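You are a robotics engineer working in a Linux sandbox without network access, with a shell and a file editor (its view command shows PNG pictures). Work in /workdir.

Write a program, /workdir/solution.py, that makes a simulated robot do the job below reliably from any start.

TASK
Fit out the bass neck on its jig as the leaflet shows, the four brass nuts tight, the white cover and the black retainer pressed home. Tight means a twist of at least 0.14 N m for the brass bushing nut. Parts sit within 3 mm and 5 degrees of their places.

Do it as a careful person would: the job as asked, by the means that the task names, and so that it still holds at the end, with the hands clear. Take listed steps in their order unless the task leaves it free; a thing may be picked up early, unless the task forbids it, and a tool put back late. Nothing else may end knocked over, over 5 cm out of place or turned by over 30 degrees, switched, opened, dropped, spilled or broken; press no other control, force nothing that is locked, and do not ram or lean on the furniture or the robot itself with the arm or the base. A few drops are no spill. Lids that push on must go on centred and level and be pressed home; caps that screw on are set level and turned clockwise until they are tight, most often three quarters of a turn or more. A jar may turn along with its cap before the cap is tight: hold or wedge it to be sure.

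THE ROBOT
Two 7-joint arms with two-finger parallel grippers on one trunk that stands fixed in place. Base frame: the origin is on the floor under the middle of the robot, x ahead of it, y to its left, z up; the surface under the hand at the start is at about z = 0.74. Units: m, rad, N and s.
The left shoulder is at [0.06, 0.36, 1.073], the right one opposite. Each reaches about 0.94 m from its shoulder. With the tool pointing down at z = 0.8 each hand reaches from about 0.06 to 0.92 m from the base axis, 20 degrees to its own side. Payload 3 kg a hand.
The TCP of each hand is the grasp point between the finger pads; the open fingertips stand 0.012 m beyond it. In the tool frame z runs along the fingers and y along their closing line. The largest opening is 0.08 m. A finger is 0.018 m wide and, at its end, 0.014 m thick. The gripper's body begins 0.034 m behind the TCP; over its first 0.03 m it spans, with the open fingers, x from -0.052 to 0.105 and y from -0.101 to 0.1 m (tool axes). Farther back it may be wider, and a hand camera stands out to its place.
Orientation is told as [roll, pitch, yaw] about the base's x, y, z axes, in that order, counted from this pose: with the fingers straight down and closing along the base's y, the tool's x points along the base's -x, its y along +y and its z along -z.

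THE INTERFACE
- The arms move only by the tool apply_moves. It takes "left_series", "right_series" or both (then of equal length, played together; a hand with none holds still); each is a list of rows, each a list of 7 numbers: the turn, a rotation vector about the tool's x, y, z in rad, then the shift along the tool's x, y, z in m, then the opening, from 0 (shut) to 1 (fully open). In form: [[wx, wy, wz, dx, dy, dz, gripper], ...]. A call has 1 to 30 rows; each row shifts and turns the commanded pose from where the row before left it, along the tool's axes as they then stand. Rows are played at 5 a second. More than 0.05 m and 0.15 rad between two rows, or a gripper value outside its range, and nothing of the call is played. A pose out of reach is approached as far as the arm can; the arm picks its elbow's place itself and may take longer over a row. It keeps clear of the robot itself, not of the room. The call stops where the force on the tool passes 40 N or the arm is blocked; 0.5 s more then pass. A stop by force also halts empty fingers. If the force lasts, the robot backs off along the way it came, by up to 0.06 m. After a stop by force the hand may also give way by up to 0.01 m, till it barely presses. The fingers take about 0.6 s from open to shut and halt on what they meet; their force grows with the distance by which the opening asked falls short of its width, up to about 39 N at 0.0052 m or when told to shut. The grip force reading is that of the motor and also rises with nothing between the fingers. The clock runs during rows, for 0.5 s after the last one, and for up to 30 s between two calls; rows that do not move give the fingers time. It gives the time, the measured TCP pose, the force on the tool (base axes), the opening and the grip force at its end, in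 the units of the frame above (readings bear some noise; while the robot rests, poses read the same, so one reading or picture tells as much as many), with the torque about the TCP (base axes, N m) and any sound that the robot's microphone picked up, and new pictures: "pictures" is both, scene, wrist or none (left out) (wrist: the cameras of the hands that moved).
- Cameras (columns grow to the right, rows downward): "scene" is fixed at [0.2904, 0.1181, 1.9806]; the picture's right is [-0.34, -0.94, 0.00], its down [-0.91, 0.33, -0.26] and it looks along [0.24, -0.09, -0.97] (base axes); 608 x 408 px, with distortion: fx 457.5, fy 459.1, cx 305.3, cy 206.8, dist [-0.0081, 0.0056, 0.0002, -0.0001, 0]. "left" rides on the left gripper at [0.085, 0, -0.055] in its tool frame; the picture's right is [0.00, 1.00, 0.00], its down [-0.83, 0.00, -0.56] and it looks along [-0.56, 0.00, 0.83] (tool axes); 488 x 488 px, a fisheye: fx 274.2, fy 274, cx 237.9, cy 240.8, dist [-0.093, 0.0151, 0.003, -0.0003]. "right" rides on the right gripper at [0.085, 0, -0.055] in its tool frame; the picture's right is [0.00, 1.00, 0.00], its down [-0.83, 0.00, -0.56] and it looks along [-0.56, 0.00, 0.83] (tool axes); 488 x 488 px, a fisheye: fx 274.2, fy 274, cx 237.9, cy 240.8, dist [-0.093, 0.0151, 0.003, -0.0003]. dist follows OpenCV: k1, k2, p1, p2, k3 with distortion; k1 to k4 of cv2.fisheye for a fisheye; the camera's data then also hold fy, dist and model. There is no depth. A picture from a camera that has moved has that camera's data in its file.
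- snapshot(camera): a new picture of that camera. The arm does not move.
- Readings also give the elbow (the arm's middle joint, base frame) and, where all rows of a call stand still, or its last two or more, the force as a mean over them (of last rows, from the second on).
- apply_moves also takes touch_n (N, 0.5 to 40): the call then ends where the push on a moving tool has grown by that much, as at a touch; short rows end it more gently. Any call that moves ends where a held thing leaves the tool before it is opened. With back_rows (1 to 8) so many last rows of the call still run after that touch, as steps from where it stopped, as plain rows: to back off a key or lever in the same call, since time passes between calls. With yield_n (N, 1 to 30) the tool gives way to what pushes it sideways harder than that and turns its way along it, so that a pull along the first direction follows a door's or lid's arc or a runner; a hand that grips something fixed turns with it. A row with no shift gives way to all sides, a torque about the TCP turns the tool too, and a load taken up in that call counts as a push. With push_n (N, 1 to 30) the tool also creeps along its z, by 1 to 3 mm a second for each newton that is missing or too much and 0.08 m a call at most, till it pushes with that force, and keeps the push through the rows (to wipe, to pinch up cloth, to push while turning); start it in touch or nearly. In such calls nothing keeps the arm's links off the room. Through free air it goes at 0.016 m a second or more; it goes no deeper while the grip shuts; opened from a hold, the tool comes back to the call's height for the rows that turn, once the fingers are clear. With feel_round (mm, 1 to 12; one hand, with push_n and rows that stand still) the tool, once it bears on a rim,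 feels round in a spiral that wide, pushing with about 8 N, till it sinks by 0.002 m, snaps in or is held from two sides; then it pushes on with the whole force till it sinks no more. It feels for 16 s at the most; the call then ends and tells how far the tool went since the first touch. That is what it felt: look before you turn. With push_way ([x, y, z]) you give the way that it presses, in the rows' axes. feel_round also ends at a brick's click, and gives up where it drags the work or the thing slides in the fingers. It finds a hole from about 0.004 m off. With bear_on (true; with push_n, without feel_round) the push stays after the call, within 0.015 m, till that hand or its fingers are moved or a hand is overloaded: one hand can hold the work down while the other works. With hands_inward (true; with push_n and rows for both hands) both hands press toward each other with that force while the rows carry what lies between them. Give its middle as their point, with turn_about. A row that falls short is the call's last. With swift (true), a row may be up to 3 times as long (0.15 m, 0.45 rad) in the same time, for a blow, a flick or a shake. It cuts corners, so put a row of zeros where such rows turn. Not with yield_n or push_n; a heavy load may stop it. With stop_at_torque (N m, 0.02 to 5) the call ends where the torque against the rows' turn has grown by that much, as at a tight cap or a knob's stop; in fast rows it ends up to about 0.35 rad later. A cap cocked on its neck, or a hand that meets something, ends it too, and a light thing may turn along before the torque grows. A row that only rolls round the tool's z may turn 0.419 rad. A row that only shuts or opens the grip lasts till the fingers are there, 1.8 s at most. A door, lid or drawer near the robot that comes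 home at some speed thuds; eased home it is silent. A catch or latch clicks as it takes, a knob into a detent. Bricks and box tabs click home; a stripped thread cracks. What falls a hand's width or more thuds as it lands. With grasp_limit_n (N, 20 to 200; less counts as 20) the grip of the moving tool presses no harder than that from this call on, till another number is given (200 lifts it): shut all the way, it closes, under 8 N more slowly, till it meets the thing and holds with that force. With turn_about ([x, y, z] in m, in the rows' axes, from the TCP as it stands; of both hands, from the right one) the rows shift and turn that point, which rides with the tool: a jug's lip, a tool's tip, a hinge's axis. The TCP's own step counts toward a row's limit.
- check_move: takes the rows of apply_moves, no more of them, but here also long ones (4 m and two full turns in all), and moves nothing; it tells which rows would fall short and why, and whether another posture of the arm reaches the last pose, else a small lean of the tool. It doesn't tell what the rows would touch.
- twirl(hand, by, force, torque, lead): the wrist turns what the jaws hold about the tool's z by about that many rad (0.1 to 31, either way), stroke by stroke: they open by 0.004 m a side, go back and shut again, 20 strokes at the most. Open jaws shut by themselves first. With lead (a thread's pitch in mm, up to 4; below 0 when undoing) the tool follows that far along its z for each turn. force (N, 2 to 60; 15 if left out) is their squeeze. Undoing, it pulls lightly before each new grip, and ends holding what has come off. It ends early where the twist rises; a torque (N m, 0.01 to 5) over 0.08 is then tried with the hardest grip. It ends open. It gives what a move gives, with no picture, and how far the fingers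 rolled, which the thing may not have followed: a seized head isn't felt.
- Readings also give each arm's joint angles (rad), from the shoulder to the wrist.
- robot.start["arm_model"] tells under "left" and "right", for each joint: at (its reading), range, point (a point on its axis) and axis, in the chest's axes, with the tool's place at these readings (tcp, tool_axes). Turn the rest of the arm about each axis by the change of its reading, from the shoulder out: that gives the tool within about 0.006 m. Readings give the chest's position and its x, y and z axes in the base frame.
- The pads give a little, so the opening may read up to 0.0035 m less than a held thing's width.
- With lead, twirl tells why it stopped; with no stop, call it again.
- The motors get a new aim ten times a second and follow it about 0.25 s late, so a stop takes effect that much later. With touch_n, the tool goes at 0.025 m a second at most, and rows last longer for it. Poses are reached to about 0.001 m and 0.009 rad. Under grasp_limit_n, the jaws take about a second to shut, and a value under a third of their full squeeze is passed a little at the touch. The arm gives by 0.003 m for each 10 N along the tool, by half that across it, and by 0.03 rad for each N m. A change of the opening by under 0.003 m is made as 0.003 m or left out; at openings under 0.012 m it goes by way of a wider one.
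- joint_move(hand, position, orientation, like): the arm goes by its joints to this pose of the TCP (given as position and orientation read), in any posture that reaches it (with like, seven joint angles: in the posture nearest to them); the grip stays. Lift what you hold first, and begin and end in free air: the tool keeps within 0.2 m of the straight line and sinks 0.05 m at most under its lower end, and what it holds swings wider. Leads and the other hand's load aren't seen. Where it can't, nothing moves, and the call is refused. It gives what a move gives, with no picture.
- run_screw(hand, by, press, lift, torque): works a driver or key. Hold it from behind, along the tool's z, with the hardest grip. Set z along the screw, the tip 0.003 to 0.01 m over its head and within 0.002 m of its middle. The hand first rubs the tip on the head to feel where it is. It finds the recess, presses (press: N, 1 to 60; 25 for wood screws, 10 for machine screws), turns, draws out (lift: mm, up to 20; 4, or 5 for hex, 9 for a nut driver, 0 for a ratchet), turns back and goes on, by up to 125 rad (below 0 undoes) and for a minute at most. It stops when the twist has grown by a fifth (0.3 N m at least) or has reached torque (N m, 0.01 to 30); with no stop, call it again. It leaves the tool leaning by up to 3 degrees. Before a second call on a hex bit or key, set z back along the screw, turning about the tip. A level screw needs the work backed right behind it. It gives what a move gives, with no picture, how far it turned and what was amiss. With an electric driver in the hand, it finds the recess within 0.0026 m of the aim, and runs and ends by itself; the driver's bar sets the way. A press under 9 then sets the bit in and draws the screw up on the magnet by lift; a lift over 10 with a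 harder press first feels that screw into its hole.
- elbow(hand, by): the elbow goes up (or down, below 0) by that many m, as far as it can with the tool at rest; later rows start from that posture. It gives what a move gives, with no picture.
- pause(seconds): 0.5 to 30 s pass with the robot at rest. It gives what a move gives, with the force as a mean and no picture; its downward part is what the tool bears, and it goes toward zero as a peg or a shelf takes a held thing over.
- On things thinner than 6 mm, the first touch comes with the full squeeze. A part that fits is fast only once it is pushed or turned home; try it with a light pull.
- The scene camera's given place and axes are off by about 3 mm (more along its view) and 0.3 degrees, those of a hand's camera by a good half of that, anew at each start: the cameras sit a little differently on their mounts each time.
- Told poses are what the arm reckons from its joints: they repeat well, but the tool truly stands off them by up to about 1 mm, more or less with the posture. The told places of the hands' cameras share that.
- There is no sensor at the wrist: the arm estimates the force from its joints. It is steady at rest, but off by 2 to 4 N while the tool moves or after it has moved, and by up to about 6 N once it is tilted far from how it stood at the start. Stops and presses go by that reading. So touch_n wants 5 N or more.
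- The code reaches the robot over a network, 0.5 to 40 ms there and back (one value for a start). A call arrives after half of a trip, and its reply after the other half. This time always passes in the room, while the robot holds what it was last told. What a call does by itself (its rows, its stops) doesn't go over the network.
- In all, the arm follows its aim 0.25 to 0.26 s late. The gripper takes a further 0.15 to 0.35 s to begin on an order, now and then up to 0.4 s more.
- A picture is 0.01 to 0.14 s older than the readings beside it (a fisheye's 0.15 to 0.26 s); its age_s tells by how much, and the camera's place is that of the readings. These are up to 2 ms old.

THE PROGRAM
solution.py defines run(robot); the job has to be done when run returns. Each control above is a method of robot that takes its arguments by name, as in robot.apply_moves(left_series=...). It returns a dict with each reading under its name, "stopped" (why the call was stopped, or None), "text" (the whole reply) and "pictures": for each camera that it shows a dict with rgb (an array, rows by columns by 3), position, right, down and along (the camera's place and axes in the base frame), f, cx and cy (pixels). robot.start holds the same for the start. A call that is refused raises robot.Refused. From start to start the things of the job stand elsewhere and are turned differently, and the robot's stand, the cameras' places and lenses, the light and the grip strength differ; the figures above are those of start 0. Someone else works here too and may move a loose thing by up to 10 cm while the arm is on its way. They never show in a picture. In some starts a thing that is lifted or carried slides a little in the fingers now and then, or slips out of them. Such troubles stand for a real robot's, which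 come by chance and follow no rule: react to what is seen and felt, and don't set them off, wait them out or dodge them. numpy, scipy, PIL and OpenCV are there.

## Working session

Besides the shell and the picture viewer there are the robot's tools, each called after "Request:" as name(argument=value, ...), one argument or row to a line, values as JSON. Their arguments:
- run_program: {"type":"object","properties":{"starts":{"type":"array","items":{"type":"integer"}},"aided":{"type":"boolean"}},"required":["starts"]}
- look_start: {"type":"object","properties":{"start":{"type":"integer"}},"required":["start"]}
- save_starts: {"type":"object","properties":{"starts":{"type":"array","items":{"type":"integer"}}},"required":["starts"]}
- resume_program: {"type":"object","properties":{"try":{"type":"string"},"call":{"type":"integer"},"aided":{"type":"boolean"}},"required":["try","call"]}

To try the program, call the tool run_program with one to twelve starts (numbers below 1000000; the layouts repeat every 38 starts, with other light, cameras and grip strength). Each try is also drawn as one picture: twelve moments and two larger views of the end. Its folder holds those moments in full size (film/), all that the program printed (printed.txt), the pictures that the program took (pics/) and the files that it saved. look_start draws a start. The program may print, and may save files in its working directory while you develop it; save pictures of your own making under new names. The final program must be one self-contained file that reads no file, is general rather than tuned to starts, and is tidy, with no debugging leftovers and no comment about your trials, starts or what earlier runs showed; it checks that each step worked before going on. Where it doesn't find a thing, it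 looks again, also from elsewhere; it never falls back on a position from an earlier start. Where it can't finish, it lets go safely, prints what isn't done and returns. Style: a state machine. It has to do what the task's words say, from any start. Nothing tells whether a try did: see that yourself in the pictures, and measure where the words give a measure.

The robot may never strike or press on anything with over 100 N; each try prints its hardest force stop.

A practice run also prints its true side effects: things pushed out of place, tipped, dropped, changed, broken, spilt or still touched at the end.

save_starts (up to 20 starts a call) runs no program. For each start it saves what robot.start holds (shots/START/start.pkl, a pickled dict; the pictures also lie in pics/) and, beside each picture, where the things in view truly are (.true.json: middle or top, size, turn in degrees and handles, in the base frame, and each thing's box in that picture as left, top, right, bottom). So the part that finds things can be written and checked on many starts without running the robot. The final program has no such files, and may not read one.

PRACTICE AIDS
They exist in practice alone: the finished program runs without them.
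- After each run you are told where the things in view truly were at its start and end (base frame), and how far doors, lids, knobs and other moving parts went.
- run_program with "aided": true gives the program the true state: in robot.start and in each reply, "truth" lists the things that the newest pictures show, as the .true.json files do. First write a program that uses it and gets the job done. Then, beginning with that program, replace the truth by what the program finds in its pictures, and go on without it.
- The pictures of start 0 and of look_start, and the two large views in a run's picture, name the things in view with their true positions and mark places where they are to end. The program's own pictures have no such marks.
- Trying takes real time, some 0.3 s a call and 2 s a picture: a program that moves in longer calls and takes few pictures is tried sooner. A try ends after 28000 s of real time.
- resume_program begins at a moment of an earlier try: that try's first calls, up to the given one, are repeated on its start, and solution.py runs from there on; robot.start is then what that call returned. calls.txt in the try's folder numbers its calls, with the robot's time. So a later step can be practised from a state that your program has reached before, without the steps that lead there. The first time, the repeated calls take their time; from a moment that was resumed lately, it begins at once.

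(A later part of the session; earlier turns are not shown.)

```bash
cd /workdir && cat src/e_scene.py src/f_finder.py
```

```text
# ---------------------------------------------------------------- the bench as a map

GREY, WOOD, PAINT, LACQUER, FRETS, CLUTTER = range(6)


class Terrain:
    """The highest point over each square millimetre of the bench, and what sort of surface lies there."""

    CORNER, SIZE = np.array([0.1, -0.9]), (1200, 1900)

    def __init__(self):
        self.height, self.surface = np.full(self.SIZE, TABLE, np.float32), np.full(self.SIZE, GREY, np.uint8)

    @classmethod
    def cells(cls, points):
        index = np.rint((points[..., :2] - cls.CORNER) / MM).astype(int)
        return np.clip(index[..., 0], 0, cls.SIZE[0] - 1), np.clip(index[..., 1], 0, cls.SIZE[1] - 1)

    def at(self, points):
        return self.height[self.cells(points)]

    def add(self, shape, place, surfaces=CLUTTER):
        for corners, surface in zip(shape.solids, np.broadcast_to(surfaces, len(shape.solids))):
            points = apply(place, corners)
            rows, columns = self.cells(points)
            window = np.s_[rows.min():rows.max() + 1, columns.min():columns.max() + 1]
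            mask = np.zeros(self.height[window].shape, np.uint8)
            cv2.fillConvexPoly(mask, cv2.convexHull(np.c_[columns - columns.min(), rows - rows.min()].astype(np.int32)), 1)
            raised = (mask > 0) & (self.height[window] < points[:, 2].max())
            self.height[window][raised], self.surface[window][raised] = points[:, 2].max(), surface

    def grown(self, margin):
        """The same map with everything wider by the margin."""
        other, size = copy.copy(self), 2 * round(margin / MM) + 1
        other.height = cv2.dilate(self.height, cv2.getStructuringElement(cv2.MORPH_ELLIPSE, (size, size)))
        return other

    def hides(self, points, eye):
        ways, hidden = unit(eye - points), np.zeros(len(points), bool)
        for step in (2, 4, 6, 9, 12, 16, 21, 27, 34, 42, 52, 64, 80, 100, 130, 170):
            on_way = points + ways * step * MM
            hidden |= on_way[:, 2] < self.at(on_way) - 1 * MM
        return hidden


class Plan:
    """A grid over the bench on which pictures are laid as if they had been taken from straight above."""

    def __init__(self, low, high, cell):
        self.cell = cell
        self.flat = np.stack(np.meshgrid(*(np.arange(a, b, cell) for a, b in zip(low, high)), indexing="ij"), -1)

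    def tones(self, picture, height, terrain=None, farthest=0.6):
        """The picture's tones at each cell, and how well the picture shows that cell (0: not at all)."""
        points = np.dstack([self.flat, np.broadcast_to(height, self.flat.shape[:2])])
        distance = np.linalg.norm(points - picture.eye, axis=-1)
        seen = (distance < farthest) & (picture.eye[2] - points[..., 2] > 0.45 * distance)
        pixels = picture.project(points[seen])
        good = picture.shows(points[seen], pixels)
        if terrain:
            good &= ~terrain.hides(points[seen], picture.eye)
        seen[seen] = good
        tones = np.zeros(points.shape, np.float32)
        if good.any():
            tones[seen] = picture.sample(pixels[good], picture.tones)
        return tones, seen * (0.2 / distance) ** 2

    def blend(self, pictures, height):
        """The tones of all pictures together, and where any of them shows the bench."""
        tones, weights = (np.array(part) for part in zip(*(self.tones(picture, height) for picture in pictures)))
        return (tones * weights[..., None]).sum(0) / (weights.sum(0)[..., None] + 1e-9), weights.sum(0) > 0

    def disc(self, radius):
        size = 2 * round(radius / self.cell) + 1
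        return cv2.getStructuringElement(cv2.MORPH_ELLIPSE, (size, size))

    def patch(self, mask, closing, opening):
        """The places of the largest patch in the mask, once gaps are closed and thin bits taken off."""
        mask = cv2.morphologyEx(mask.astype(np.uint8), cv2.MORPH_CLOSE, self.disc(closing))
        labels, count = ndimage.label(cv2.morphologyEx(mask, cv2.MORPH_OPEN, self.disc(opening)))
        return self.flat[labels == 1 + np.bincount(labels.ravel())[1:].argmax()] if count else self.flat[:0, 0]


WHOLE_BENCH = Plan((0.2, -0.7), (1.15, 0.7), 3 * MM)


def table_tint(rgb):
    """The table's colour in a picture from high above, in which it is the commonest dark thing."""
    colours = cv2.blur(rgb.astype(np.float32), (5, 5))[100:300, 100:380].reshape(-1, 3) + 10
    return np.median(colours[colours.sum(1) < np.median(colours.sum(1))], 0) * 1.15


def frame_round(places, height):
    """The pose of the least rectangle round the places, with x along its length and to the robot's right."""
    middle, (length, width), angle = cv2.minAreaRect((places / MM).astype(np.float32))
    yaw = math.radians(angle if length > width else angle + 90)
    return pose([middle[0] * MM, middle[1] * MM, height], yaw=wrap(yaw + math.pi / 2, math.pi) - math.pi / 2)


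def spot_plate(pictures):
    """The rough pose of the jig's green plate, or None."""
    tones, _ = WHOLE_BENCH.blend(pictures, PLATE_TOP)
    places = WHOLE_BENCH.patch((tones[..., 2] > 0.14) & (tones[..., 1] < 0.35), 18 * MM, 12 * MM)
    return frame_round(places, PLATE_TOP) if len(places) > 400 else None


def best_fit(shape, guesses, pictures, loose, least):
    """The pose of the best supported fit from any of the guesses, or None."""
    fits = [fit(shape, guess, pictures, loose, (10, 8, 6, 4, 3, 2, 1.5)) for guess in guesses]
    best = max(fits, key=lambda one: one.support * (one.count > 50))
    return best.place if best.support > least and best.count > 50 else None


def nearest(pictures, spot, count):
    """Those of the pictures that show the spot best."""
    showing = [picture for picture in pictures if picture.shows(spot[None])[0]]
    return sorted(showing, key=lambda picture: np.linalg.norm(picture.eye - spot))[:count]


def find_neck(pictures):
    """The neck's pose, from its pink headstock, or None."""
    for height in (TABLE + 14 * MM, HEAD_TOP, HEAD_TOP + 20 * MM):
        tones, _ = WHOLE_BENCH.blend(pictures, height)
        places = WHOLE_BENCH.patch(tones[..., 2] < -0.22, 9 * MM, 12 * MM)
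        if len(places) > 500:
            rough = frame_round(places, height)
            guesses = [rough @ pose(yaw=yaw) @ pose([x * MM, 0, 0]) for yaw in (0, math.pi) for x in (4, 12)]
            neck = best_fit(HEAD, guesses, nearest(pictures, rough[:3, 3], 3), slack(6, 4, 2, 3), 0.35)
            if neck is not None:
                return neck
    return None


def find_board(pictures, jig):
    """The pose of the wooden parts board, or None."""
    tones, _ = WHOLE_BENCH.blend(pictures, BOARD_TOP)
    beside = apply(inverse(jig), np.dstack([WHOLE_BENCH.flat, tones[..., 0]]))[..., 0] > 85 * MM
    places = WHOLE_BENCH.patch(beside & (tones[..., 1] > 0.35) & (tones[..., 2] > -0.15), 3 * MM, 21 * MM)
    if len(places) < 1500:
        return None
    rough = frame_round(places, BOARD_TOP)
    return best_fit(BOARD, [rough, rough @ pose(yaw=math.pi)], nearest(pictures, rough[:3, 3], 5), slack(6, 0, 0, 3), 0.3)


def find_leaflet(pictures, jig):
    """The pose of the leaflet that leans behind the jig, from its white foot; at the worst, close behind the jig."""
    tones, _ = WHOLE_BENCH.blend(pictures, TABLE)
    offset = WHOLE_BENCH.flat - jig[:2, 3]
    behind = (offset[..., 0] > 80 * MM) & (offset[..., 1] > -0.4)
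    white = behind & (tones[..., 0] > 0.45) & (tones[..., 1] < 0.35)
    places = WHOLE_BENCH.patch(white, 15 * MM, 15 * MM)
    if len(places) < 500:
        return pose(apply(jig, [0.2, 0.11, TABLE - PLATE_TOP]), jig[:3, :3])
    ys = np.unique(places[:, 1])
    xs = np.array([places[places[:, 1] == y, 0].min() for y in ys])
    lines = [np.abs(xs - slope * (ys - y) - x) < 4 * MM for slope in np.arange(-0.3, 0.31, 0.015) for x, y in zip(xs[::4], ys[::4])]
    foot = max(lines, key=np.sum)
    slope, x = np.polyfit(ys[foot], xs[foot], 1)
    strip = (white & (np.abs(WHOLE_BENCH.flat @ [1, -slope] - x - 4 * MM) < 8 * MM)).any(0)
    runs, _ = ndimage.label(ndimage.binary_closing(strip, np.ones(4)))
    end = WHOLE_BENCH.flat[0, runs == 1 + np.bincount(runs)[1:].argmax(), 1].min()
    return pose([x + slope * end - 2 * MM, end, TABLE], yaw=-math.pi / 2 - math.atan(slope))


def find_table_corner(pictures, jig):
    """Where the table ends toward the robot (x) and to its right (y), from the brown rim of its grey top."""
    tones, seen = WHOLE_BENCH.blend(pictures, TABLE)
    warmth, offset = np.ma.masked_array(tones[..., 1], ~seen), WHOLE_BENCH.flat - jig[:2, 3]
    xs, ys = offset[:, 0, 0], offset[0, :, 1]
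    corner = []
    for along, band, beyond in ((xs, warmth[:, np.abs(ys + 0.2) < 0.25], -0.1), (ys, warmth[np.abs(xs) < 0.24].T, -0.38)):
        profile = np.ma.median(band, 1)
        corner.append(along[((profile[:-2] - profile[2:]).filled(0) * (along[2:] < beyond)).argmax() + 1])
    return jig[:2, 3] + corner


# ---------------------------------------------------------------- finding the loose parts

def spread_directions(count):
    height, angle = 1 - (2 * np.arange(count) + 1) / count, np.arange(count) * math.pi * (3 - math.sqrt(5))
    return np.c_[np.sqrt(1 - height ** 2) * np.cos(angle), np.sqrt(1 - height ** 2) * np.sin(angle), height]


SIGHT_LINES = spread_directions(300)
LEANS = [turn(angle * np.array([math.cos(way), math.sin(way), 0])) for angle, count in ((0.3, 8), (0.6, 12))
         for way in np.arange(count) * 2 * math.pi / count]


class Kind:
    """A sort of loose part.

    rests are its directions that may point up when it lies still, period is the turn about its axis (degrees) after
    which it looks the same, lightness and warmth are the ranges of its tones.
    """

    def __init__(self, name, shape, count, rests, period, lightness, warmth):
        self.name, self.shape, self.count, self.period = name, shape, count, period
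        self.rests, self.lightness, self.warmth = unit(np.array(rests, float)), lightness, warmth
        self.filling = shape.filling(150)

    def outlines(self):
        """For each line of sight, an even choice of the edge points that show."""
        seen = [self.shape.seen_from(self.shape.middle + 0.2 * way) for way in SIGHT_LINES]
        return np.array([index[np.linspace(0, len(index) - 1, 48).astype(int)] for index in seen])

    @functools.cache
    def attitudes(self, leaning):
        """The axes that the part may have on level ground, or also leaning on something."""
        found = []
        for up in self.rests:
            axial = abs(up[2]) > 0.99
            for yaw in np.radians(np.arange(0, self.period if axial else 360, 10)):
                axes = turn(UP * yaw) @ turn_onto(up, UP)
                found += [axes] + [lean @ axes for lean in LEANS if leaning and axial]
        return np.array(found)


HEADS = Kind("machine head", MACHINE_HEAD, 4, [UP, (0, 1, -0.22), (0, -1, -0.22), (1, 0, -0.1), (-0.62, 0, -0.78)], 360,
             (0.1, 1.1), (-0.15, 0.35))
WASHERS = Kind("washer", WASHER, 4, [UP], 10, (0.1, 1.3), (-0.15, 0.45))
NUTS = Kind("brass nut", NUT, 4, [UP, (1, 0, 0)], 60, (-0.8, 1.5), (0.5, 1.5))
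BONES = Kind("bone nut", BONE, 1, [UP, (0, 1, 0)], 180, (0.4, 1.6), (0.0, 0.35))
RETAINERS = Kind("retainer", RETAINER, 1, [UP, -UP, (0.9, 0, 0.44)], 10, (-1.2, 0.35), (-0.15, 0.3))
COVERS = Kind("cover", COVER, 1, [UP, -UP, (0, 0.6, 0.8), (0, -0.6, 0.8)], 360, (0.4, 1.7), (-0.1, 0.3))
KINDS = (HEADS, COVERS, BONES, NUTS, WASHERS, RETAINERS)

Sighting = collections.namedtuple("Sighting", "kind place score")
SURE, LIKELY = 0.62, 0.42


def peaks(plan, values, least):
    """The places where the values are highest for 12 mm around, the highest first."""
    top = (values > least) & (values >= cv2.dilate(values, plan.disc(12 * MM)))
    return list(plan.flat[top][np.argsort(-values[top])])


def odd_spots(plan, pictures, terrain):
    """Places whose tones differ from those of the surface that should lie there."""
    level, surface = terrain.at(plan.flat), terrain.surface[terrain.cells(plan.flat)]
    even = cv2.morphologyEx(level, cv2.MORPH_GRADIENT, plan.disc(2 * MM)) < 1 * MM
    total, weights = np.zeros((2,) + level.shape, np.float32)
    for picture in pictures:
        tones, weight = plan.tones(picture, level, terrain)
        for sort in range(CLUTTER):
            mask = (weight > 0) & even & (surface == sort)
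            if mask.sum() > 100:
                rest = (tones - np.median(tones[mask], 0)) / [0.3, 0.12, 0.06]
                for width in (25 * MM, 12 * MM):
                    plain = mask / (1 + (rest ** 2).sum(2)) ** 2
                    sums = cv2.GaussianBlur(np.dstack([rest * plain[..., None], plain]).astype(np.float32), (0, 0), width / plan.cell)
                    rest -= sums[..., :3] / (sums[..., 3:] + 0.02)
                total += mask * weight * np.minimum(np.linalg.norm(rest, axis=2), 2.5)
                weights += mask * weight
    total, weights = (cv2.GaussianBlur(one, (0, 0), 4 * MM / plan.cell) for one in (total, weights))
    return peaks(plan, total / (weights + 0.15), 0.5)


def round_spots(plan, pictures, terrain):
    """Places above which a faint circle like the head of a standing retainer shows."""
    size = round(12 * MM / plan.cell)
    x, y = np.mgrid[-size:size + 1, -size:size + 1] * plan.cell
    ring = np.exp(-((np.hypot(x, y) - 9.4 * MM) / (0.7 * plan.cell)) ** 2)
    kernels = [ring * wave(2 * np.arctan2(y, x)) / ring.sum() for wave in (np.cos, np.sin)]
    found = []
    for level in (TABLE, BOARD_TOP):
        total, weights = 0, 0
        for picture in pictures:
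            tones, weight = plan.tones(picture, level + 19.5 * MM, terrain)
            along, across = np.gradient(tones[..., 0])
            trust = cv2.erode(weight.astype(np.float32), np.ones((3, 3))) / (along ** 2 + across ** 2 + 0.025 ** 2)
            for wave, kernel in zip((along ** 2 - across ** 2, 2 * along * across), kernels):
                total = total + cv2.filter2D(wave * trust, -1, kernel)
            weights = weights + cv2.filter2D(weight, -1, ring / ring.sum())
        there = (np.abs(terrain.at(plan.flat) - level) < 2 * MM) & (terrain.surface[terrain.cells(plan.flat)] != CLUTTER)
        found.append(there * total / (weights + 0.5))
    return peaks(plan, np.max(found, 0).astype(np.float32), 0.1)


def levels_near(terrain, spot, radius):
    """The heights of the surfaces round the spot, the widest first."""
    around = terrain.at(spot[:2] + radius * np.mgrid[-1:1:9j, -1:1:9j].reshape(2, -1).T)
    levels, counts = np.unique(around.round(4), return_counts=True)
    return levels[np.argsort(-counts)]


def guesses(kind, spot, pictures, terrain):
    """Poses near the spot at which the part's edges would lie well on those of the pictures, the best first."""
    shape, found = kind.shape, []
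    levels = levels_near(terrain, spot, 1.3 * shape.radius)
    axes = kind.attitudes(len(levels) > 1 and kind is not HEADS)
    lowest = ((shape.corners - shape.middle) @ axes[:, 2].T).min(0)
    span = np.clip(0.75 * shape.radius, 12 * MM, 30 * MM)
    steps = np.arange(-span, span + MM, max(2 * MM, span / 10))
    offsets = np.array([(x, y, 0) for x in steps for y in steps])
    for level in levels[:2]:
        middles = np.r_[spot[:2], level] - lowest[:, None] * UP
        score = np.zeros((len(axes), len(offsets)))
        for picture in pictures:
            index = kind.outlines[(np.einsum("oji,oj->oi", axes, picture.eye - middles) @ SIGHT_LINES.T).argmax(1)]
            points = (shape.points[index] - shape.middle) @ axes.transpose(0, 2, 1) + middles[:, None]
            pixels = picture.project(points)
            along = picture.project(points + 0.1 * MM * shape.ways[index] @ axes.transpose(0, 2, 1)) - pixels
            normal = np.rint(np.arctan2(along[..., 1], along[..., 0]) * 8 / math.pi + 4).astype(int) % 8
            _, rows, columns = picture.edge_maps.shape
            cells = (normal * rows * columns + np.rint(pixels) @ [1, columns]).astype(np.int32)
            shifts = (np.rint(picture.project(middles[0] + offsets) - picture.project(middles[0])) @ [1, columns]).astype(np.int32)
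            score += picture.edge_maps.take(cells[..., None] + shifts, mode="clip").mean(1) / len(pictures)
        found += [(row.max(), middle + offsets[row.argmax()], one) for row, middle, one in zip(score, middles, axes)]
    found.sort(key=lambda one: -one[0])
    return [pose(middle - one @ shape.middle, one) for score, middle, one in found[:300] if score > max(0.18, 0.75 * found[0][0])]


def sunk(kind, place, terrain):
    """How deep the part would reach into what lies under it."""
    points = apply(place, kind.shape.points)
    floor = np.min([terrain.at(points + [x, y, 0]) for x in (-2.5 * MM, 2.5 * MM) for y in (-2.5 * MM, 2.5 * MM)], 0)
    return (floor - points[:, 2]).max()


def middle_of(kind, place):
    return apply(place, kind.shape.middle)


def is_level(place):
    return bool(abs(place[2, 2]) > 0.9999)


def tones_fit(kind, place, pictures):
    points = apply(place, kind.filling)
    tones = np.vstack([picture.sample(picture.project(points), picture.tones) for picture in pictures])
    dim, bright = np.percentile(tones[:, 0], (40, 85))
    return bright > kind.lightness[0] and dim < kind.lightness[1] and kind.warmth[0] < np.median(tones[:, 1]) < kind.warmth[1]


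def groove_depth(place, pictures):
    """How much darker the places of the bone nut's grooves are than the rest of that face; middling if it is hidden."""
    points = apply(place, np.array([[(x + beside, 0, 11.2) for x in (-15, -5, 5, 15)] for beside in (0, -2.5, 2.5)]) * MM)
    facing = [picture for picture in pictures if unit(picture.eye - place[:3, 3]) @ place[:3, 2] > 0.25]
    light = [picture.sample(picture.project(points), picture.tones)[..., 0] for picture in facing]
    return np.mean([np.median(one[1:].mean(0) - one[0]) for one in light]) if light else 0.07


def refine(kind, guess, pictures, terrain, level):
    """The sighting that a guess leads to, with the part kept level at its height or left free."""
    loose = slack(2.5, 0.1, 0, 6 * (kind.period > 10)) if level else slack(2.5, 1.5, 8, 8)
    place = fit(kind.shape, guess, pictures, loose, (5, 3, 2, 2) + (2, 1.5) * (not level), terrain).place
    checks = [fit(kind.shape, place, [picture], slack(0.2, 0.2), (1.5,), terrain) for picture in pictures]
    weights = np.array([min(one.count / 40, 1) for one in checks])
    score = (weights @ [one.support for one in checks] + 0.1) / (weights.sum() + 0.4) - 0.05 * (not level)
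    score -= 0.06 * max(sunk(kind, place, terrain) / MM - 2.5, 0)
    return Sighting(kind, place, score * tones_fit(kind, place, pictures))


def best_pictures(pictures, spot, terrain, count):
    """Those of the pictures that show the surroundings of the spot best."""
    points = np.r_[spot[:2], 0] + np.array([[0, 0, 0], [1, 1, 0], [1, -1, 0], [-1, 1, 0], [-1, -1, 0]]) * 8 * MM
    points[:, 2] = terrain.at(points) + 8 * MM
    ranked = []
    for picture in pictures:
        shown = (picture.shows(points) & ~terrain.hides(points, picture.eye)).mean()
        way = picture.eye - points[0]
        if shown > 0.5 and np.linalg.norm(way) < 0.5:
            ranked.append((np.linalg.norm(way) / shown / unit(way)[2] ** 0.5, picture))
    return [picture for _, picture in sorted(ranked, key=lambda pair: pair[0])[:count]]


def identify(kind, spot, pictures, terrain):
    """The best sighting of such a part near the spot; its score is 0 where there is none."""
    views, found, tried = best_pictures(pictures, spot, terrain, 4), [Sighting(kind, None, 0.0)], {True: [], False: []}
    for guess in guesses(kind, spot, views, terrain) if views else []:
        uneven = len(levels_near(terrain, middle_of(kind, guess), kind.shape.radius)) > 1
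        for level in [True] * is_level(guess) + [False] * (uneven or not is_level(guess)):
            if len(tried[level]) < 3 - level and all(gap(guess, other)[1] > 0.4 for other in tried[level]):
                if sunk(kind, guess, terrain) < 5 * MM:
                    tried[level].append(guess)
                    found += [refine(kind, guess, views, terrain, level)] if tones_fit(kind, guess, views) else []
    best = max(found, key=lambda one: one.score)
    if kind is BONES and best.score > 0:
        rolled = best.place @ pose([0, 0, 11.2 * MM], turn([math.pi, 0, 0]))
        return best._replace(place=max(best.place, rolled, key=lambda place: groove_depth(place, views)))
    return best


def find_parts(wanted, plan, pictures, terrain):
    """Sightings of the wanted numbers of parts, as far as the pictures show them on that part of the bench."""
    spots, found, terrain = odd_spots(plan, pictures, terrain)[:45], [], copy.deepcopy(terrain)

    def taken(points):
        return np.mean(terrain.surface[terrain.cells(points)] == CLUTTER) > 0.2

    def accept(one, least):
        if one.score > least and not taken(apply(one.place, one.kind.filling)) and sunk(one.kind, one.place, terrain) < 5 * MM:
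            found.append(one)
            terrain.add(one.kind.shape, one.place)

    for kind in filter(wanted.get, KINDS):
        enough, sightings = len(found) + wanted[kind], []
        for spot in (round_spots(plan, pictures, terrain)[:8] if kind is RETAINERS else []) + spots:
            if len(found) < enough and not taken(spot):
                sightings.append(identify(kind, spot, pictures, terrain))
                accept(sightings[-1], SURE)
        for one in sorted(sightings, key=lambda one: -one.score):
            if len(found) < enough:
                accept(one, LIKELY)
    return found
```

```bash
cd /workdir && cat src/g_planner.py src/h_bench.py
```

```text
# ---------------------------------------------------------------- ways to hold a part

NECKS = Kind("neck", NECK, 1, [UP], 360, None, None)

# A pinch: the spot between the pads and their closing directions (degrees) in the part's frame, the width there, how
# far the fingertips may reach past the spot (mm), a penalty, and whether the part can be put in its seat that way.
Pinch = collections.namedtuple("Pinch", "spot yaws width depths penalty fitting")
ALL_ROUND, ACROSS, ALONG = range(0, 360, 15), (90, 270), (0, 180)
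PINCHES = {
    NECKS: [Pinch((x, 0, -2), ACROSS, 48, (4,), abs(x + 300) / 20, True) for x in (-300, -275, -325)],
    HEADS: [Pinch((0, 0, 26), ALL_ROUND, 13.7, (9, 5), 0, True), Pinch((0, 0, 8), ACROSS, 26, (6, 2), 1, False)],
    WASHERS: [Pinch((0, 0, 0.75), ALL_ROUND, 22.6, (3.75,), 0, True), Pinch((0, 0, 0.75), ALL_ROUND, 22.6, (0.75,), 2.5, True)],
    NUTS: [Pinch((0, 0, 4), range(0, 360, 60), 19, (2.5, 1.5, 0.5), 0, True),
           Pinch((0, 0, 4), range(15, 360, 30), 21.2, (2.5, 0.5), 0.8, True)],
    BONES: [Pinch((x, 0, 8.5), ACROSS, 5, (2.2, 1), abs(x) / 15, True) for x in (0, -10, 10)]
    + [Pinch((0, 0, 9.6), ACROSS, 5, (0.9,), 1, True), Pinch((0, 0, 5.6), ALONG, 40, (4, 1.7, 0.5), 0.5, False)],
    RETAINERS: [Pinch((0, 0, 17), ALL_ROUND, 18.8, (4.5, 2.2), 0, True), Pinch((0, 0, 11.6), ALL_ROUND, 9, (2,), 0.3, False),
                Pinch((0, 0, 5), ALL_ROUND, 4.9, (2.5,), 0.8, False)],
    COVERS: [Pinch((-10, 0, 8.25), ACROSS, 21.6, (3.2, 1.55), 0, True),
             Pinch((0.15, 0, 8.25), ALONG, 40.1, (4, 1.55), 0.3, False)],
}

# How a part is seated: how far above its final place it is let go (mm), how widely it is felt into place (mm), with what force.
Seating = collections.namedtuple("Seating", "release feel force")
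SEATING = {NECKS: Seating(0, 0, 0), HEADS: Seating(0, 3, 8), WASHERS: Seating(3.5, 2, 6), NUTS: Seating(6.3, 0, 0),
           BONES: Seating(0, 2, 8), RETAINERS: Seating(0, 2, 15), COVERS: Seating(2, 2, 12)}

# A grip: the tool's pose in the part's frame, the width, a penalty, and whether it serves for seating.
Grip = collections.namedtuple("Grip", "tool width penalty fitting")


def opening_for(width):
    return width + 6 * MM if width < 45 * MM else 70 * MM


@functools.cache
def grips_of(kind):
    """Every grip in which only the pads meet the part."""
    grips = []
    for pinch in PINCHES[kind]:
        spot, width = np.array(pinch.spot) * MM, pinch.width * MM
        for yaw, pitch in itertools.product(pinch.yaws, range(0, 360, 5)):
            axes = pointing(math.radians(yaw - 90), math.radians(pitch))
            points = (kind.shape.points - spot) @ axes / MM
            wide = np.abs(points[:, 1]) > pinch.width / 2 + 0.7
            for depth, side in itertools.product(pinch.depths, (0, -6, 6)):
                x, z = np.abs(points[:, 0] + side), points[:, 2] + 12 - depth
                if not (wide & (x < 10) & (z < 12.3) | (x < 21) & (z < -31)).any():
                    penalty = pinch.penalty + 0.15 * (pinch.depths[0] - depth) + 0.05 * abs(side)
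                    grips.append(Grip(pose(spot - axes @ [side, 0, 12 - depth] * MM, axes), width, penalty, pinch.fitting))
    return grips


# ---------------------------------------------------------------- room for the hands

def skin(boxes, spacing):
    """Points over the faces of the boxes."""
    found = []
    for low, high in boxes:
        grid = np.stack(np.meshgrid(*(np.linspace(a, b, math.ceil((b - a) / spacing) + 1) for a, b in zip(low, high))), -1)
        found.append(grid[((grid == low) | (grid == high)).any(-1)])
    return np.vstack(found)


def swept_fingers(width, opening):
    """The boxes that the fingers pass through from one width to the other."""
    both = np.array([finger_boxes(width), finger_boxes(opening)])
    return np.stack([both[:, :, 0].min(0), both[:, :, 1].max(0)], 1)


BODY_SKIN = skin(BODY_BOXES, 12 * MM)


class Room:
    """Tells where the hand fits among the things of a terrain."""

    def __init__(self, terrain):
        self.terrain = terrain
        self.grown = functools.cache(lambda margin: terrain.grown(margin * MM))

    def headroom(self, margin, tools, points):
        """How far the lowest of the tool's points stays above things widened by the margin (mm), at each of the poses."""
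        placed = points @ tools[:, :3, :3].transpose(0, 2, 1) + tools[:, None, :3, 3]
        return (placed[..., 2] - self.grown(margin).at(placed)).min(1)

    def crowding(self, tools, width):
        """How close the hand comes to things when it grips that width at these poses; infinite where it would hit them."""
        boxes, cost = swept_fingers(width, opening_for(width)), np.full(len(tools), np.inf)
        fingers, free = skin(boxes, 4 * MM), np.arange(len(tools))
        for margin, points, least in ((1, skin(boxes, 1), -0.2), (4, skin(BODY_BOXES, 1), 3), (1, fingers, -0.2), (4, BODY_SKIN, 3)):
            free = free[self.headroom(margin, tools[free], points) > least * MM]
        opened = skin(finger_boxes(opening_for(width)), 4 * MM)
        cost[free] = sum(toll * (self.headroom(margin, tools[free], points) < least * MM)
                         for margin, points, least, toll in ((2, opened, -0.2, 1), (4, opened, -0.2, 0.5), (9, BODY_SKIN, 6, 1)))
        return cost

    def in_free_air(self, tools, opening, load=np.zeros((0, 3))):
        """By how much the hand and its load have more than enough height at these poses."""
        points = np.vstack([skin(finger_boxes(opening), 9 * MM), BODY_SKIN, load])
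        return self.headroom(9, np.array(tools), points) - 12 * MM

    def route(self, hand, target, load):
        """Stations that take the hand over everything to the target: up, across and down."""
        routes = []
        for pull in (0, 0.06, 0.12, 0.2):
            corners = [hand.aim] + [hand.drawn_in(end, pull) for end in (hand.aim, target) if pull] + [target]
            way = np.array([one for a, b in itertools.pairwise(corners) for one in hand.between(a, b, hand.rows_needed(a, b, 0.07))])
            spare = self.in_free_air(way, max(hand.opening, hand.width), load)
            height = max(way[spare < 0, 2, 3] - spare[spare < 0], default=0)
            way[:, 2, 3] = np.maximum(way[:, 2, 3], height)
            stations = [shifted(corner, UP * max(height - corner[2, 3], 0)) for corner in corners] + [target]
            legs = [gap(a, b) for a, b in itertools.pairwise([hand.aim] + stations)]
            length = sum(far for far, _ in legs) + (hand.spare_reach(way).min() < 3 * MM)
            routes.append((length, [station for station, leg in zip(stations, legs) if max(leg) > 0.5 * MM] or [target]))
            if length < gap(hand.aim, target)[0] + 0.15:
                break
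        return min(routes, key=lambda route: route[0])[1]

    def viewpoints(self, hand, spot, distance, count):
        """The cost and the poses of so many clear views of the spot from different sides."""
        ranges, yaws, pitches = (1, 1.35, 1.7), np.radians(range(0, 360, 30)), (-0.2, 0.1, 0.35)
        choices = list(itertools.product(ranges, yaws, pitches))
        tools = np.array([camera_on(spot, distance * far, yaw, pitch) for far, yaw, pitch in choices])
        eyes = (tools @ CAMERA_SEAT)[:, :3, 3]
        around = spot + np.array([[0, 0, 0], [1, 1, 0], [1, -1, 0], [-1, 1, 0], [-1, -1, 0]]) * 8 * MM
        around[:, 2] = np.maximum(around[:, 2], self.terrain.at(around))
        hidden = np.array([self.terrain.hides(around, eye).mean() for eye in eyes])
        turning = np.abs(hand.wrist(tools) - hand.wrist(hand.aim))
        cost = hand.strain(tools) + 5 * hidden + 0.1 * turning + [2 * (far - 1) - 1.5 * pitch for far, _, pitch in choices]
        cost[self.in_free_air(tools, 0.08) < 0] = np.inf
        total, chosen = 0, []
        for _ in range(count):
            best = cost.argmin()
            total += cost[best]
            chosen.append(tools[best])
            cost += 20 * np.maximum(unit(eyes - spot) @ unit(eyes[best] - spot) - 0.75, 0)
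        return total, chosen


# ---------------------------------------------------------------- choosing hands and grips

Hold = collections.namedtuple("Hold", "cost hand grip place")

# The poses at which the right and the left hand meet, tip to tip, to pass a part on.
MEETING = {"right": pose([0.4, 0, 0.97], pointing(math.pi / 2, -math.pi / 2)),
           "left": pose([0.4, 0, 0.97], turn([-math.pi / 2, 0, 0]) @ pointing())}


def holds(hand, grips, places, room, shunned=()):
    """The grips in which the hand can have the part at one of the places, each with the best of them; the best first."""
    found = []
    for width in sorted({grip.width for grip in grips}):
        alike = [grip for grip in grips if grip.width == width]
        tools = np.array(places)[None] @ np.array([grip.tool for grip in alike])[:, None]
        cost = hand.strain(tools) + 0.4 * (hand.side == "left")
        for tool in shunned:
            cost += 1.5 * ((tools[..., :3, :3] * tool[:3, :3]).sum((-1, -2)) > 2.85)
        possible = np.isfinite(cost) & (cost <= np.sort(cost, 1)[:, min(7, len(places) - 1), None])
        cost[~possible] = np.inf
        cost[possible] += room.crowding(tools[possible], width)
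        found += [Hold(row.min() + grip.penalty, hand, grip, places[row.argmin()])
                  for grip, row in zip(alike, cost) if np.isfinite(row.min())]
    return sorted(found, key=lambda hold: hold.cost)


def best_carry(picks, goals, room, seating):
    """Of the picks, the one whose grip also serves best at one of the goals: (cost, pick, put), or None."""
    picks, best = [pick for pick in picks if pick.grip.fitting or not seating], None
    for first in range(0, len(picks), 60):
        if best and picks[first].cost > best[0]:
            break
        for hand in {pick.hand: None for pick in picks[first:first + 60]}:
            batch = {id(pick.grip): pick for pick in picks[first:first + 60] if pick.hand is hand}
            for put in holds(hand, [pick.grip for pick in batch.values()], goals, room):
                pick = batch[id(put.grip)]
                cost = pick.cost + put.cost - put.grip.penalty
                best = (cost, pick, put) if not best or cost < best[0] else best
    return best


def fingers_clash(a, b):
    """Whether two hands get in each other's way when they hold a part in these grips."""
    points = apply(inverse(a.tool) @ b.tool, skin([*swept_fingers(b.width, opening_for(b.width)), BODY_BOXES[0]], 3 * MM))
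    boxes = [*swept_fingers(a.width, opening_for(a.width)), *BODY_BOXES]
    return any(((points > low - 0.3 * MM) & (points < high + 0.3 * MM)).all(1).any() for low, high in boxes)


def best_handover(picks, puts):
    """The pick and the put with the other hand whose grips lie best for passing the part on: (cost, pick, put), or None."""
    pairs = []
    for giver, taker in (("right", "left"), ("left", "right")):
        givers, takers = ([hold for hold in group if hold.hand.side == side][:1500] for group, side in ((picks, giver), (puts, taker)))
        if givers and takers:
            facing = (inverse(MEETING[giver]) @ MEETING[taker])[:3, :3]
            wanted = np.array([(hold.grip.tool[:3, :3] @ facing).ravel() for hold in givers])
            off = np.arccos(np.clip((wanted @ np.array([hold.grip.tool[:3, :3].ravel() for hold in takers]).T - 1) / 2, -1, 1))
            cost = np.add.outer([hold.cost for hold in givers], [hold.cost for hold in takers]) + np.where(off < 0.85, off, np.inf)
            for i, j in zip(*np.unravel_index(np.argsort(cost, None)[:300], cost.shape)):
                pairs += [(cost[i, j], givers[i], takers[j])] if np.isfinite(cost[i, j]) else []
    pairs.sort(key=lambda pair: pair[0])
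    return next((pair for pair in pairs if not fingers_clash(pair[1].grip, pair[2].grip)), None)


# ---------------------------------------------------------------- what is known of the bench

class Part:
    """A thing of the kit and where it is."""

    def __init__(self, kind, place):
        self.kind, self.place = kind, place

    @property
    def middle(self):
        return middle_of(self.kind, self.place)


class Seat:
    """Where a part is to be put (mm): on the jig for machine heads and the neck, on the neck for the rest."""

    def __init__(self, kind, x, y, z, yaw=0.0):
        self.kind, self.local = kind, pose(np.array([x, y, z]) * MM, yaw=yaw)
        self.part, self.fastened = None, False


def likenesses(kind):
    """The poses in a part's own frame that it may take just as well in its seat."""
    turns = [pose(yaw=yaw) for yaw in np.radians(range(0, 360, 15 if kind.period < 180 else kind.period))]
    flip = pose(2 * kind.shape.middle, turn([math.pi, 0, 0]))
    return turns + [one @ flip for one in turns if kind in (WASHERS, NUTS)]


class Bench:
    """The fixed things, the loose parts and the seats."""

    def __init__(self, jig, leaflet):
        self.jig, self.leaflet, self.board, self.corner, self.neck = jig, leaflet, None, None, None
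        self.loose = []
        self.seats = [Seat(HEADS, x, y, (POCKET_FLOOR - PLATE_TOP) / MM, math.copysign(math.pi / 2, y)) for x, y in POSTS]
        self.seats += [Seat(NECKS, 0, 0, (HEAD_TOP - PLATE_TOP) / MM)]
        self.seats += [Seat(kind, x, y, z) for kind, z in ((WASHERS, 0.5), (NUTS, 2)) for x, y in POSTS]
        self.seats += [Seat(BONES, SLOT_X, 0, SLOT_FLOOR, math.pi / 2), Seat(RETAINERS, 0, 0, -8), Seat(COVERS, COVER_X, 0, -6.7)]

    def place_of(self, seat):
        return (self.jig if seat.kind in (HEADS, NECKS) else self.neck.place) @ seat.local

    def open_seats(self, kind):
        return [seat for seat in self.seats if seat.kind is kind and not seat.part]

    def lying(self, kind):
        return [part for part in self.loose if part.kind is kind]

    def missing(self):
        """How many parts of each kind are neither seated nor known to lie about."""
        counts = {kind: len(self.open_seats(kind)) - len(self.lying(kind)) for kind in KINDS}
        return {kind: count for kind, count in counts.items() if count > 0}

    def sits_in(self, part, seat):
        """Whether the part lies as it should in the seat; a nut, or a part still to be pressed, may stand higher."""
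        higher = {NUTS: 8.5, RETAINERS: 4.5, COVERS: 4.5}.get(part.kind, 2) * MM
        for likeness in likenesses(part.kind):
            off = inverse(self.place_of(seat) @ likeness) @ part.place
            height = (part.middle - middle_of(part.kind, self.place_of(seat)))[2]
            if np.linalg.norm(off[:2, 3]) < 2 * MM and height < higher and tilt_of(off) < 0.14 and abs(yaw_of(off)) < 0.14:
                return True
        return False

    def enter(self, part):
        """Books a part that was seen, as seated or as loose."""
        seat = next((seat for seat in self.open_seats(part.kind) if self.sits_in(part, seat)), None)
        if seat:
            seat.part = part
        else:
            self.loose.append(part)

    def terrain(self, without=None, foreseen=False):
        """The map of all that is known, but for one part; if foreseen, with the machine heads and the neck on the jig."""
        terrain = Terrain()
        things = [(JIG_BASE, self.jig, WOOD), (PLATE, self.jig, PAINT), (CRADLE, self.jig, CLUTTER), (LEAFLET, self.leaflet, CLUTTER)]
        things += [(BOARD, self.board, WOOD)] * (self.board is not None)
        if foreseen:
            things += [(seat.kind.shape, self.place_of(seat), CLUTTER) for seat in self.seats if seat.kind in (HEADS, NECKS)]
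        elif self.neck and self.neck is not without:
            things += [(NECK, self.neck.place, CLUTTER if self.open_seats(NECKS) else (LACQUER, FRETS, FRETS))]
        for part in self.loose + [seat.part for seat in self.seats if seat.part]:
            if part is not without and part is not self.neck and not (foreseen and part.kind is HEADS):
                things += [(part.kind.shape, part.place, CLUTTER)]
        for thing in things:
            terrain.add(*thing)
        return terrain

    def bears(self, spot):
        """Whether the spot lies well within the table's edges."""
        return (spot[:2] > self.corner + 30 * MM).all()

    def around(self, spot, radius):
        """The plan of the table round the spot."""
        return Plan(np.maximum(spot[:2] - radius, self.corner + 8 * MM), np.maximum(spot[:2], self.corner) + radius, 1.5 * MM)

    def free_spots(self, part):
        """Some roomy spots on the table in front of the jig that will stay free."""
        now, later = self.terrain(part).height, self.terrain(part, foreseen=True).height
        spots = Plan(self.corner + 40 * MM, self.jig[:2, 3] + [0.1, 0.4], 15 * MM).flat.reshape(-1, 2)
        cost = np.linalg.norm(spots - [0.45, self.jig[1, 3] - 0.05], axis=1)
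        for free, enough in ((np.maximum(now, later) < TABLE + MM, 55), (later < TABLE + 38 * MM, 115)):
            room = cv2.distanceTransform(free.astype(np.uint8), cv2.DIST_L2, 5)[Terrain.cells(spots)]
            cost += np.maximum(1 - room / enough, 0) * 2
        chosen = []
        for _ in range(3):
            chosen.append(spots[cost.argmin()])
            cost[np.linalg.norm(spots - chosen[-1], axis=1) < 50 * MM] = np.inf
        return chosen

    def resting_places(self, part, up=UP, leans=(np.eye(3),)):
        """Poses in which the part could be set down on a free spot with that direction of its own pointing up."""
        shape, places = part.kind.shape, []
        widest = 60 if part.kind is COVERS and up is UP else 180
        for spot, yaw, lean in itertools.product(self.free_spots(part), np.radians(range(-widest, widest + 1, 30)), leans):
            axes = turn(UP * (yaw_of(self.jig) + yaw)) @ lean @ turn_onto(up, UP)
            places.append(pose([*(spot - (axes @ shape.middle)[:2]), TABLE - (shape.corners @ axes[2]).min()], axes))
        return places


# ---------------------------------------------------------------- plans for one part

# How a part gets on: the pick, the put (with the other hand if it is passed on), and the seat or None for a free spot.
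Move = collections.namedtuple("Move", "cost part pick put seat")
# How a part is dragged out of a tight place: by which hand, from which pose of its shut fingers on the part, how far.
Drag = collections.namedtuple("Drag", "cost part hand tool shift")
SLIGHT_LEANS = [turn([x, y, 0]) for x, y in ((0.17, 0), (-0.17, 0), (0, 0.17), (0, -0.17))]


class Planner:
    """Finds the hands and grips by which parts get to their seats, if need be by way of the table or the other hand."""

    def __init__(self, hands, bench, failed=()):
        self.hands, self.bench, self.failed = hands, bench, failed

    def picks(self, part, room):
        shunned = [tool for tool in self.failed if np.linalg.norm(tool[:3, 3] - part.middle) < 40 * MM]
        return sorted((hold for hand in self.hands for hold in holds(hand, grips_of(part.kind), [part.place], room, shunned)),
                      key=lambda hold: hold.cost)

    def goals(self, seat):
        """The poses at which a part may be let go at its seat."""
        place = shifted(self.bench.place_of(seat), UP * SEATING[seat.kind].release * MM)
        return [place @ likeness for likeness in likenesses(seat.kind)]

    def to_seat(self, parts, seat):
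        """The best move that takes one of the parts straight to the seat, or None."""
        moves = []
        for part in parts:
            room = Room(self.bench.terrain(part))
            found = best_carry(self.picks(part, room), self.goals(seat), room, True)
            moves += [Move(found[0], part, *found[1:], seat)] if found else []
            if found and found[0] < 0.9:
                break
        return min(moves, key=lambda move: move.cost, default=None)

    def aside(self, part, picks, room):
        """The best move that stands the part up on a free spot, or None."""
        found = (best_carry(picks, self.bench.resting_places(part), room, False)
                 or best_carry(picks, self.bench.resting_places(part, leans=SLIGHT_LEANS), room, False))
        return found and Move(found[0], part, *found[1:], None)

    def as_it_lies(self, part, picks, room):
        """The best move that lays the part on a free spot much as it lies now, or None."""
        up = max(part.kind.rests, key=lambda up: up @ part.place[2, :3])
        found = best_carry(picks, self.bench.resting_places(part, up), room, False)
        return found and Move(found[0], part, *found[1:], None)

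    def passed_on(self, part, picks, room, seat):
        """The best move by which one hand passes the part to the other for the seat or a free spot, or None."""
        grips = [grip for grip in grips_of(part.kind) if grip.fitting]
        for goals, goal in ((self.goals(seat), seat), (self.bench.resting_places(part), None)):
            found = best_handover(picks, sorted((put for hand in self.hands for put in holds(hand, grips, goals, room)),
                                                key=lambda put: put.cost))
            if found:
                return Move(found[0], part, *found[1:], goal)
        return None

    def dragged(self, part, room):
        """The best way to drag the part along the bench to where it can be gripped, or None."""
        points = apply(part.place, part.kind.shape.points)
        top = np.r_[part.middle[:2], points[:, 2].max()]
        leant = [(pointing(yaw, pitch), pitch) for yaw in np.radians(range(0, 360, 15)) for pitch in (0, -0.2, 0.2, -0.4, 0.4, -0.6, 0.6)]
        tools = np.array([pose(top - axes @ [9 * MM * np.sign(-pitch), 0, 12 * MM], axes) for axes, pitch in leant])
        sunk_now, drags = max(sunk(part.kind, part.place, room.terrain), 0), []
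        for angle in yaw_of(self.bench.jig) + np.radians(range(0, 360, 15)):
            costs = np.array([hand.strain(tools) for hand in self.hands])
            for step in range(21):
                shift = step * 8 * MM * np.array([math.cos(angle), math.sin(angle), 0])
                place, moved = shifted(part.place, shift), pose(shift) @ tools
                costs = np.maximum(costs, [hand.strain(moved) for hand in self.hands])
                open_to = np.isfinite(costs).any(0)
                costs[:, open_to] += np.where(np.isfinite(room.crowding(moved[open_to], 0)), 0, np.inf)
                if sunk(part.kind, place, room.terrain) > sunk_now + MM or np.isinf(costs.min()) or not self.bench.bears(top + shift):
                    break
                picks = self.picks(Part(part.kind, place), room) if step in (3, 6, 10, 15, 20) else []
                if picks:
                    hand, tool = np.unravel_index(costs.argmin(), costs.shape)
                    drags.append(Drag(costs.min() + picks[0].cost + 0.06 * step, part, self.hands[hand], tools[tool], shift))
        return min(drags, key=lambda drag: drag.cost, default=None)

    def next_move(self, parts, seat):
        """The move that best brings one of the parts nearer to the seat, or None."""
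        direct = self.to_seat(parts, seat)
        if direct and direct.cost < 4:
            return direct
        for part in [direct.part] if direct else parts:
            room = Room(self.bench.terrain(part))
            picks = self.picks(part, room)
            aside = self.aside(part, picks, room)
            if direct:
                return aside if aside and aside.cost + 1.5 < direct.cost else direct
            move = aside or self.passed_on(part, picks, room, seat) or self.as_it_lies(part, picks, room) or self.dragged(part, room)
            if move:
                return move
        return None

    def clearing_move(self):
        """A move for a part that would be hard to get at once the machine heads and the neck are on the jig, or None."""
        for part in self.bench.loose:
            if abs(apply(inverse(self.bench.jig), part.middle)[1]) < 0.16:
                later = self.picks(part, Room(self.bench.terrain(part, foreseen=True)))
                if later and later[0].cost < 1.5:
                    continue
                room = Room(self.bench.terrain(part))
                picks = self.picks(part, room)
                if not later or picks and later[0].cost > picks[0].cost + 1:
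                    move = self.aside(part, picks, room) or self.as_it_lies(part, picks, room)
                    move = move or not later and self.dragged(part, room)
                    if move:
                        return move
        return None
```

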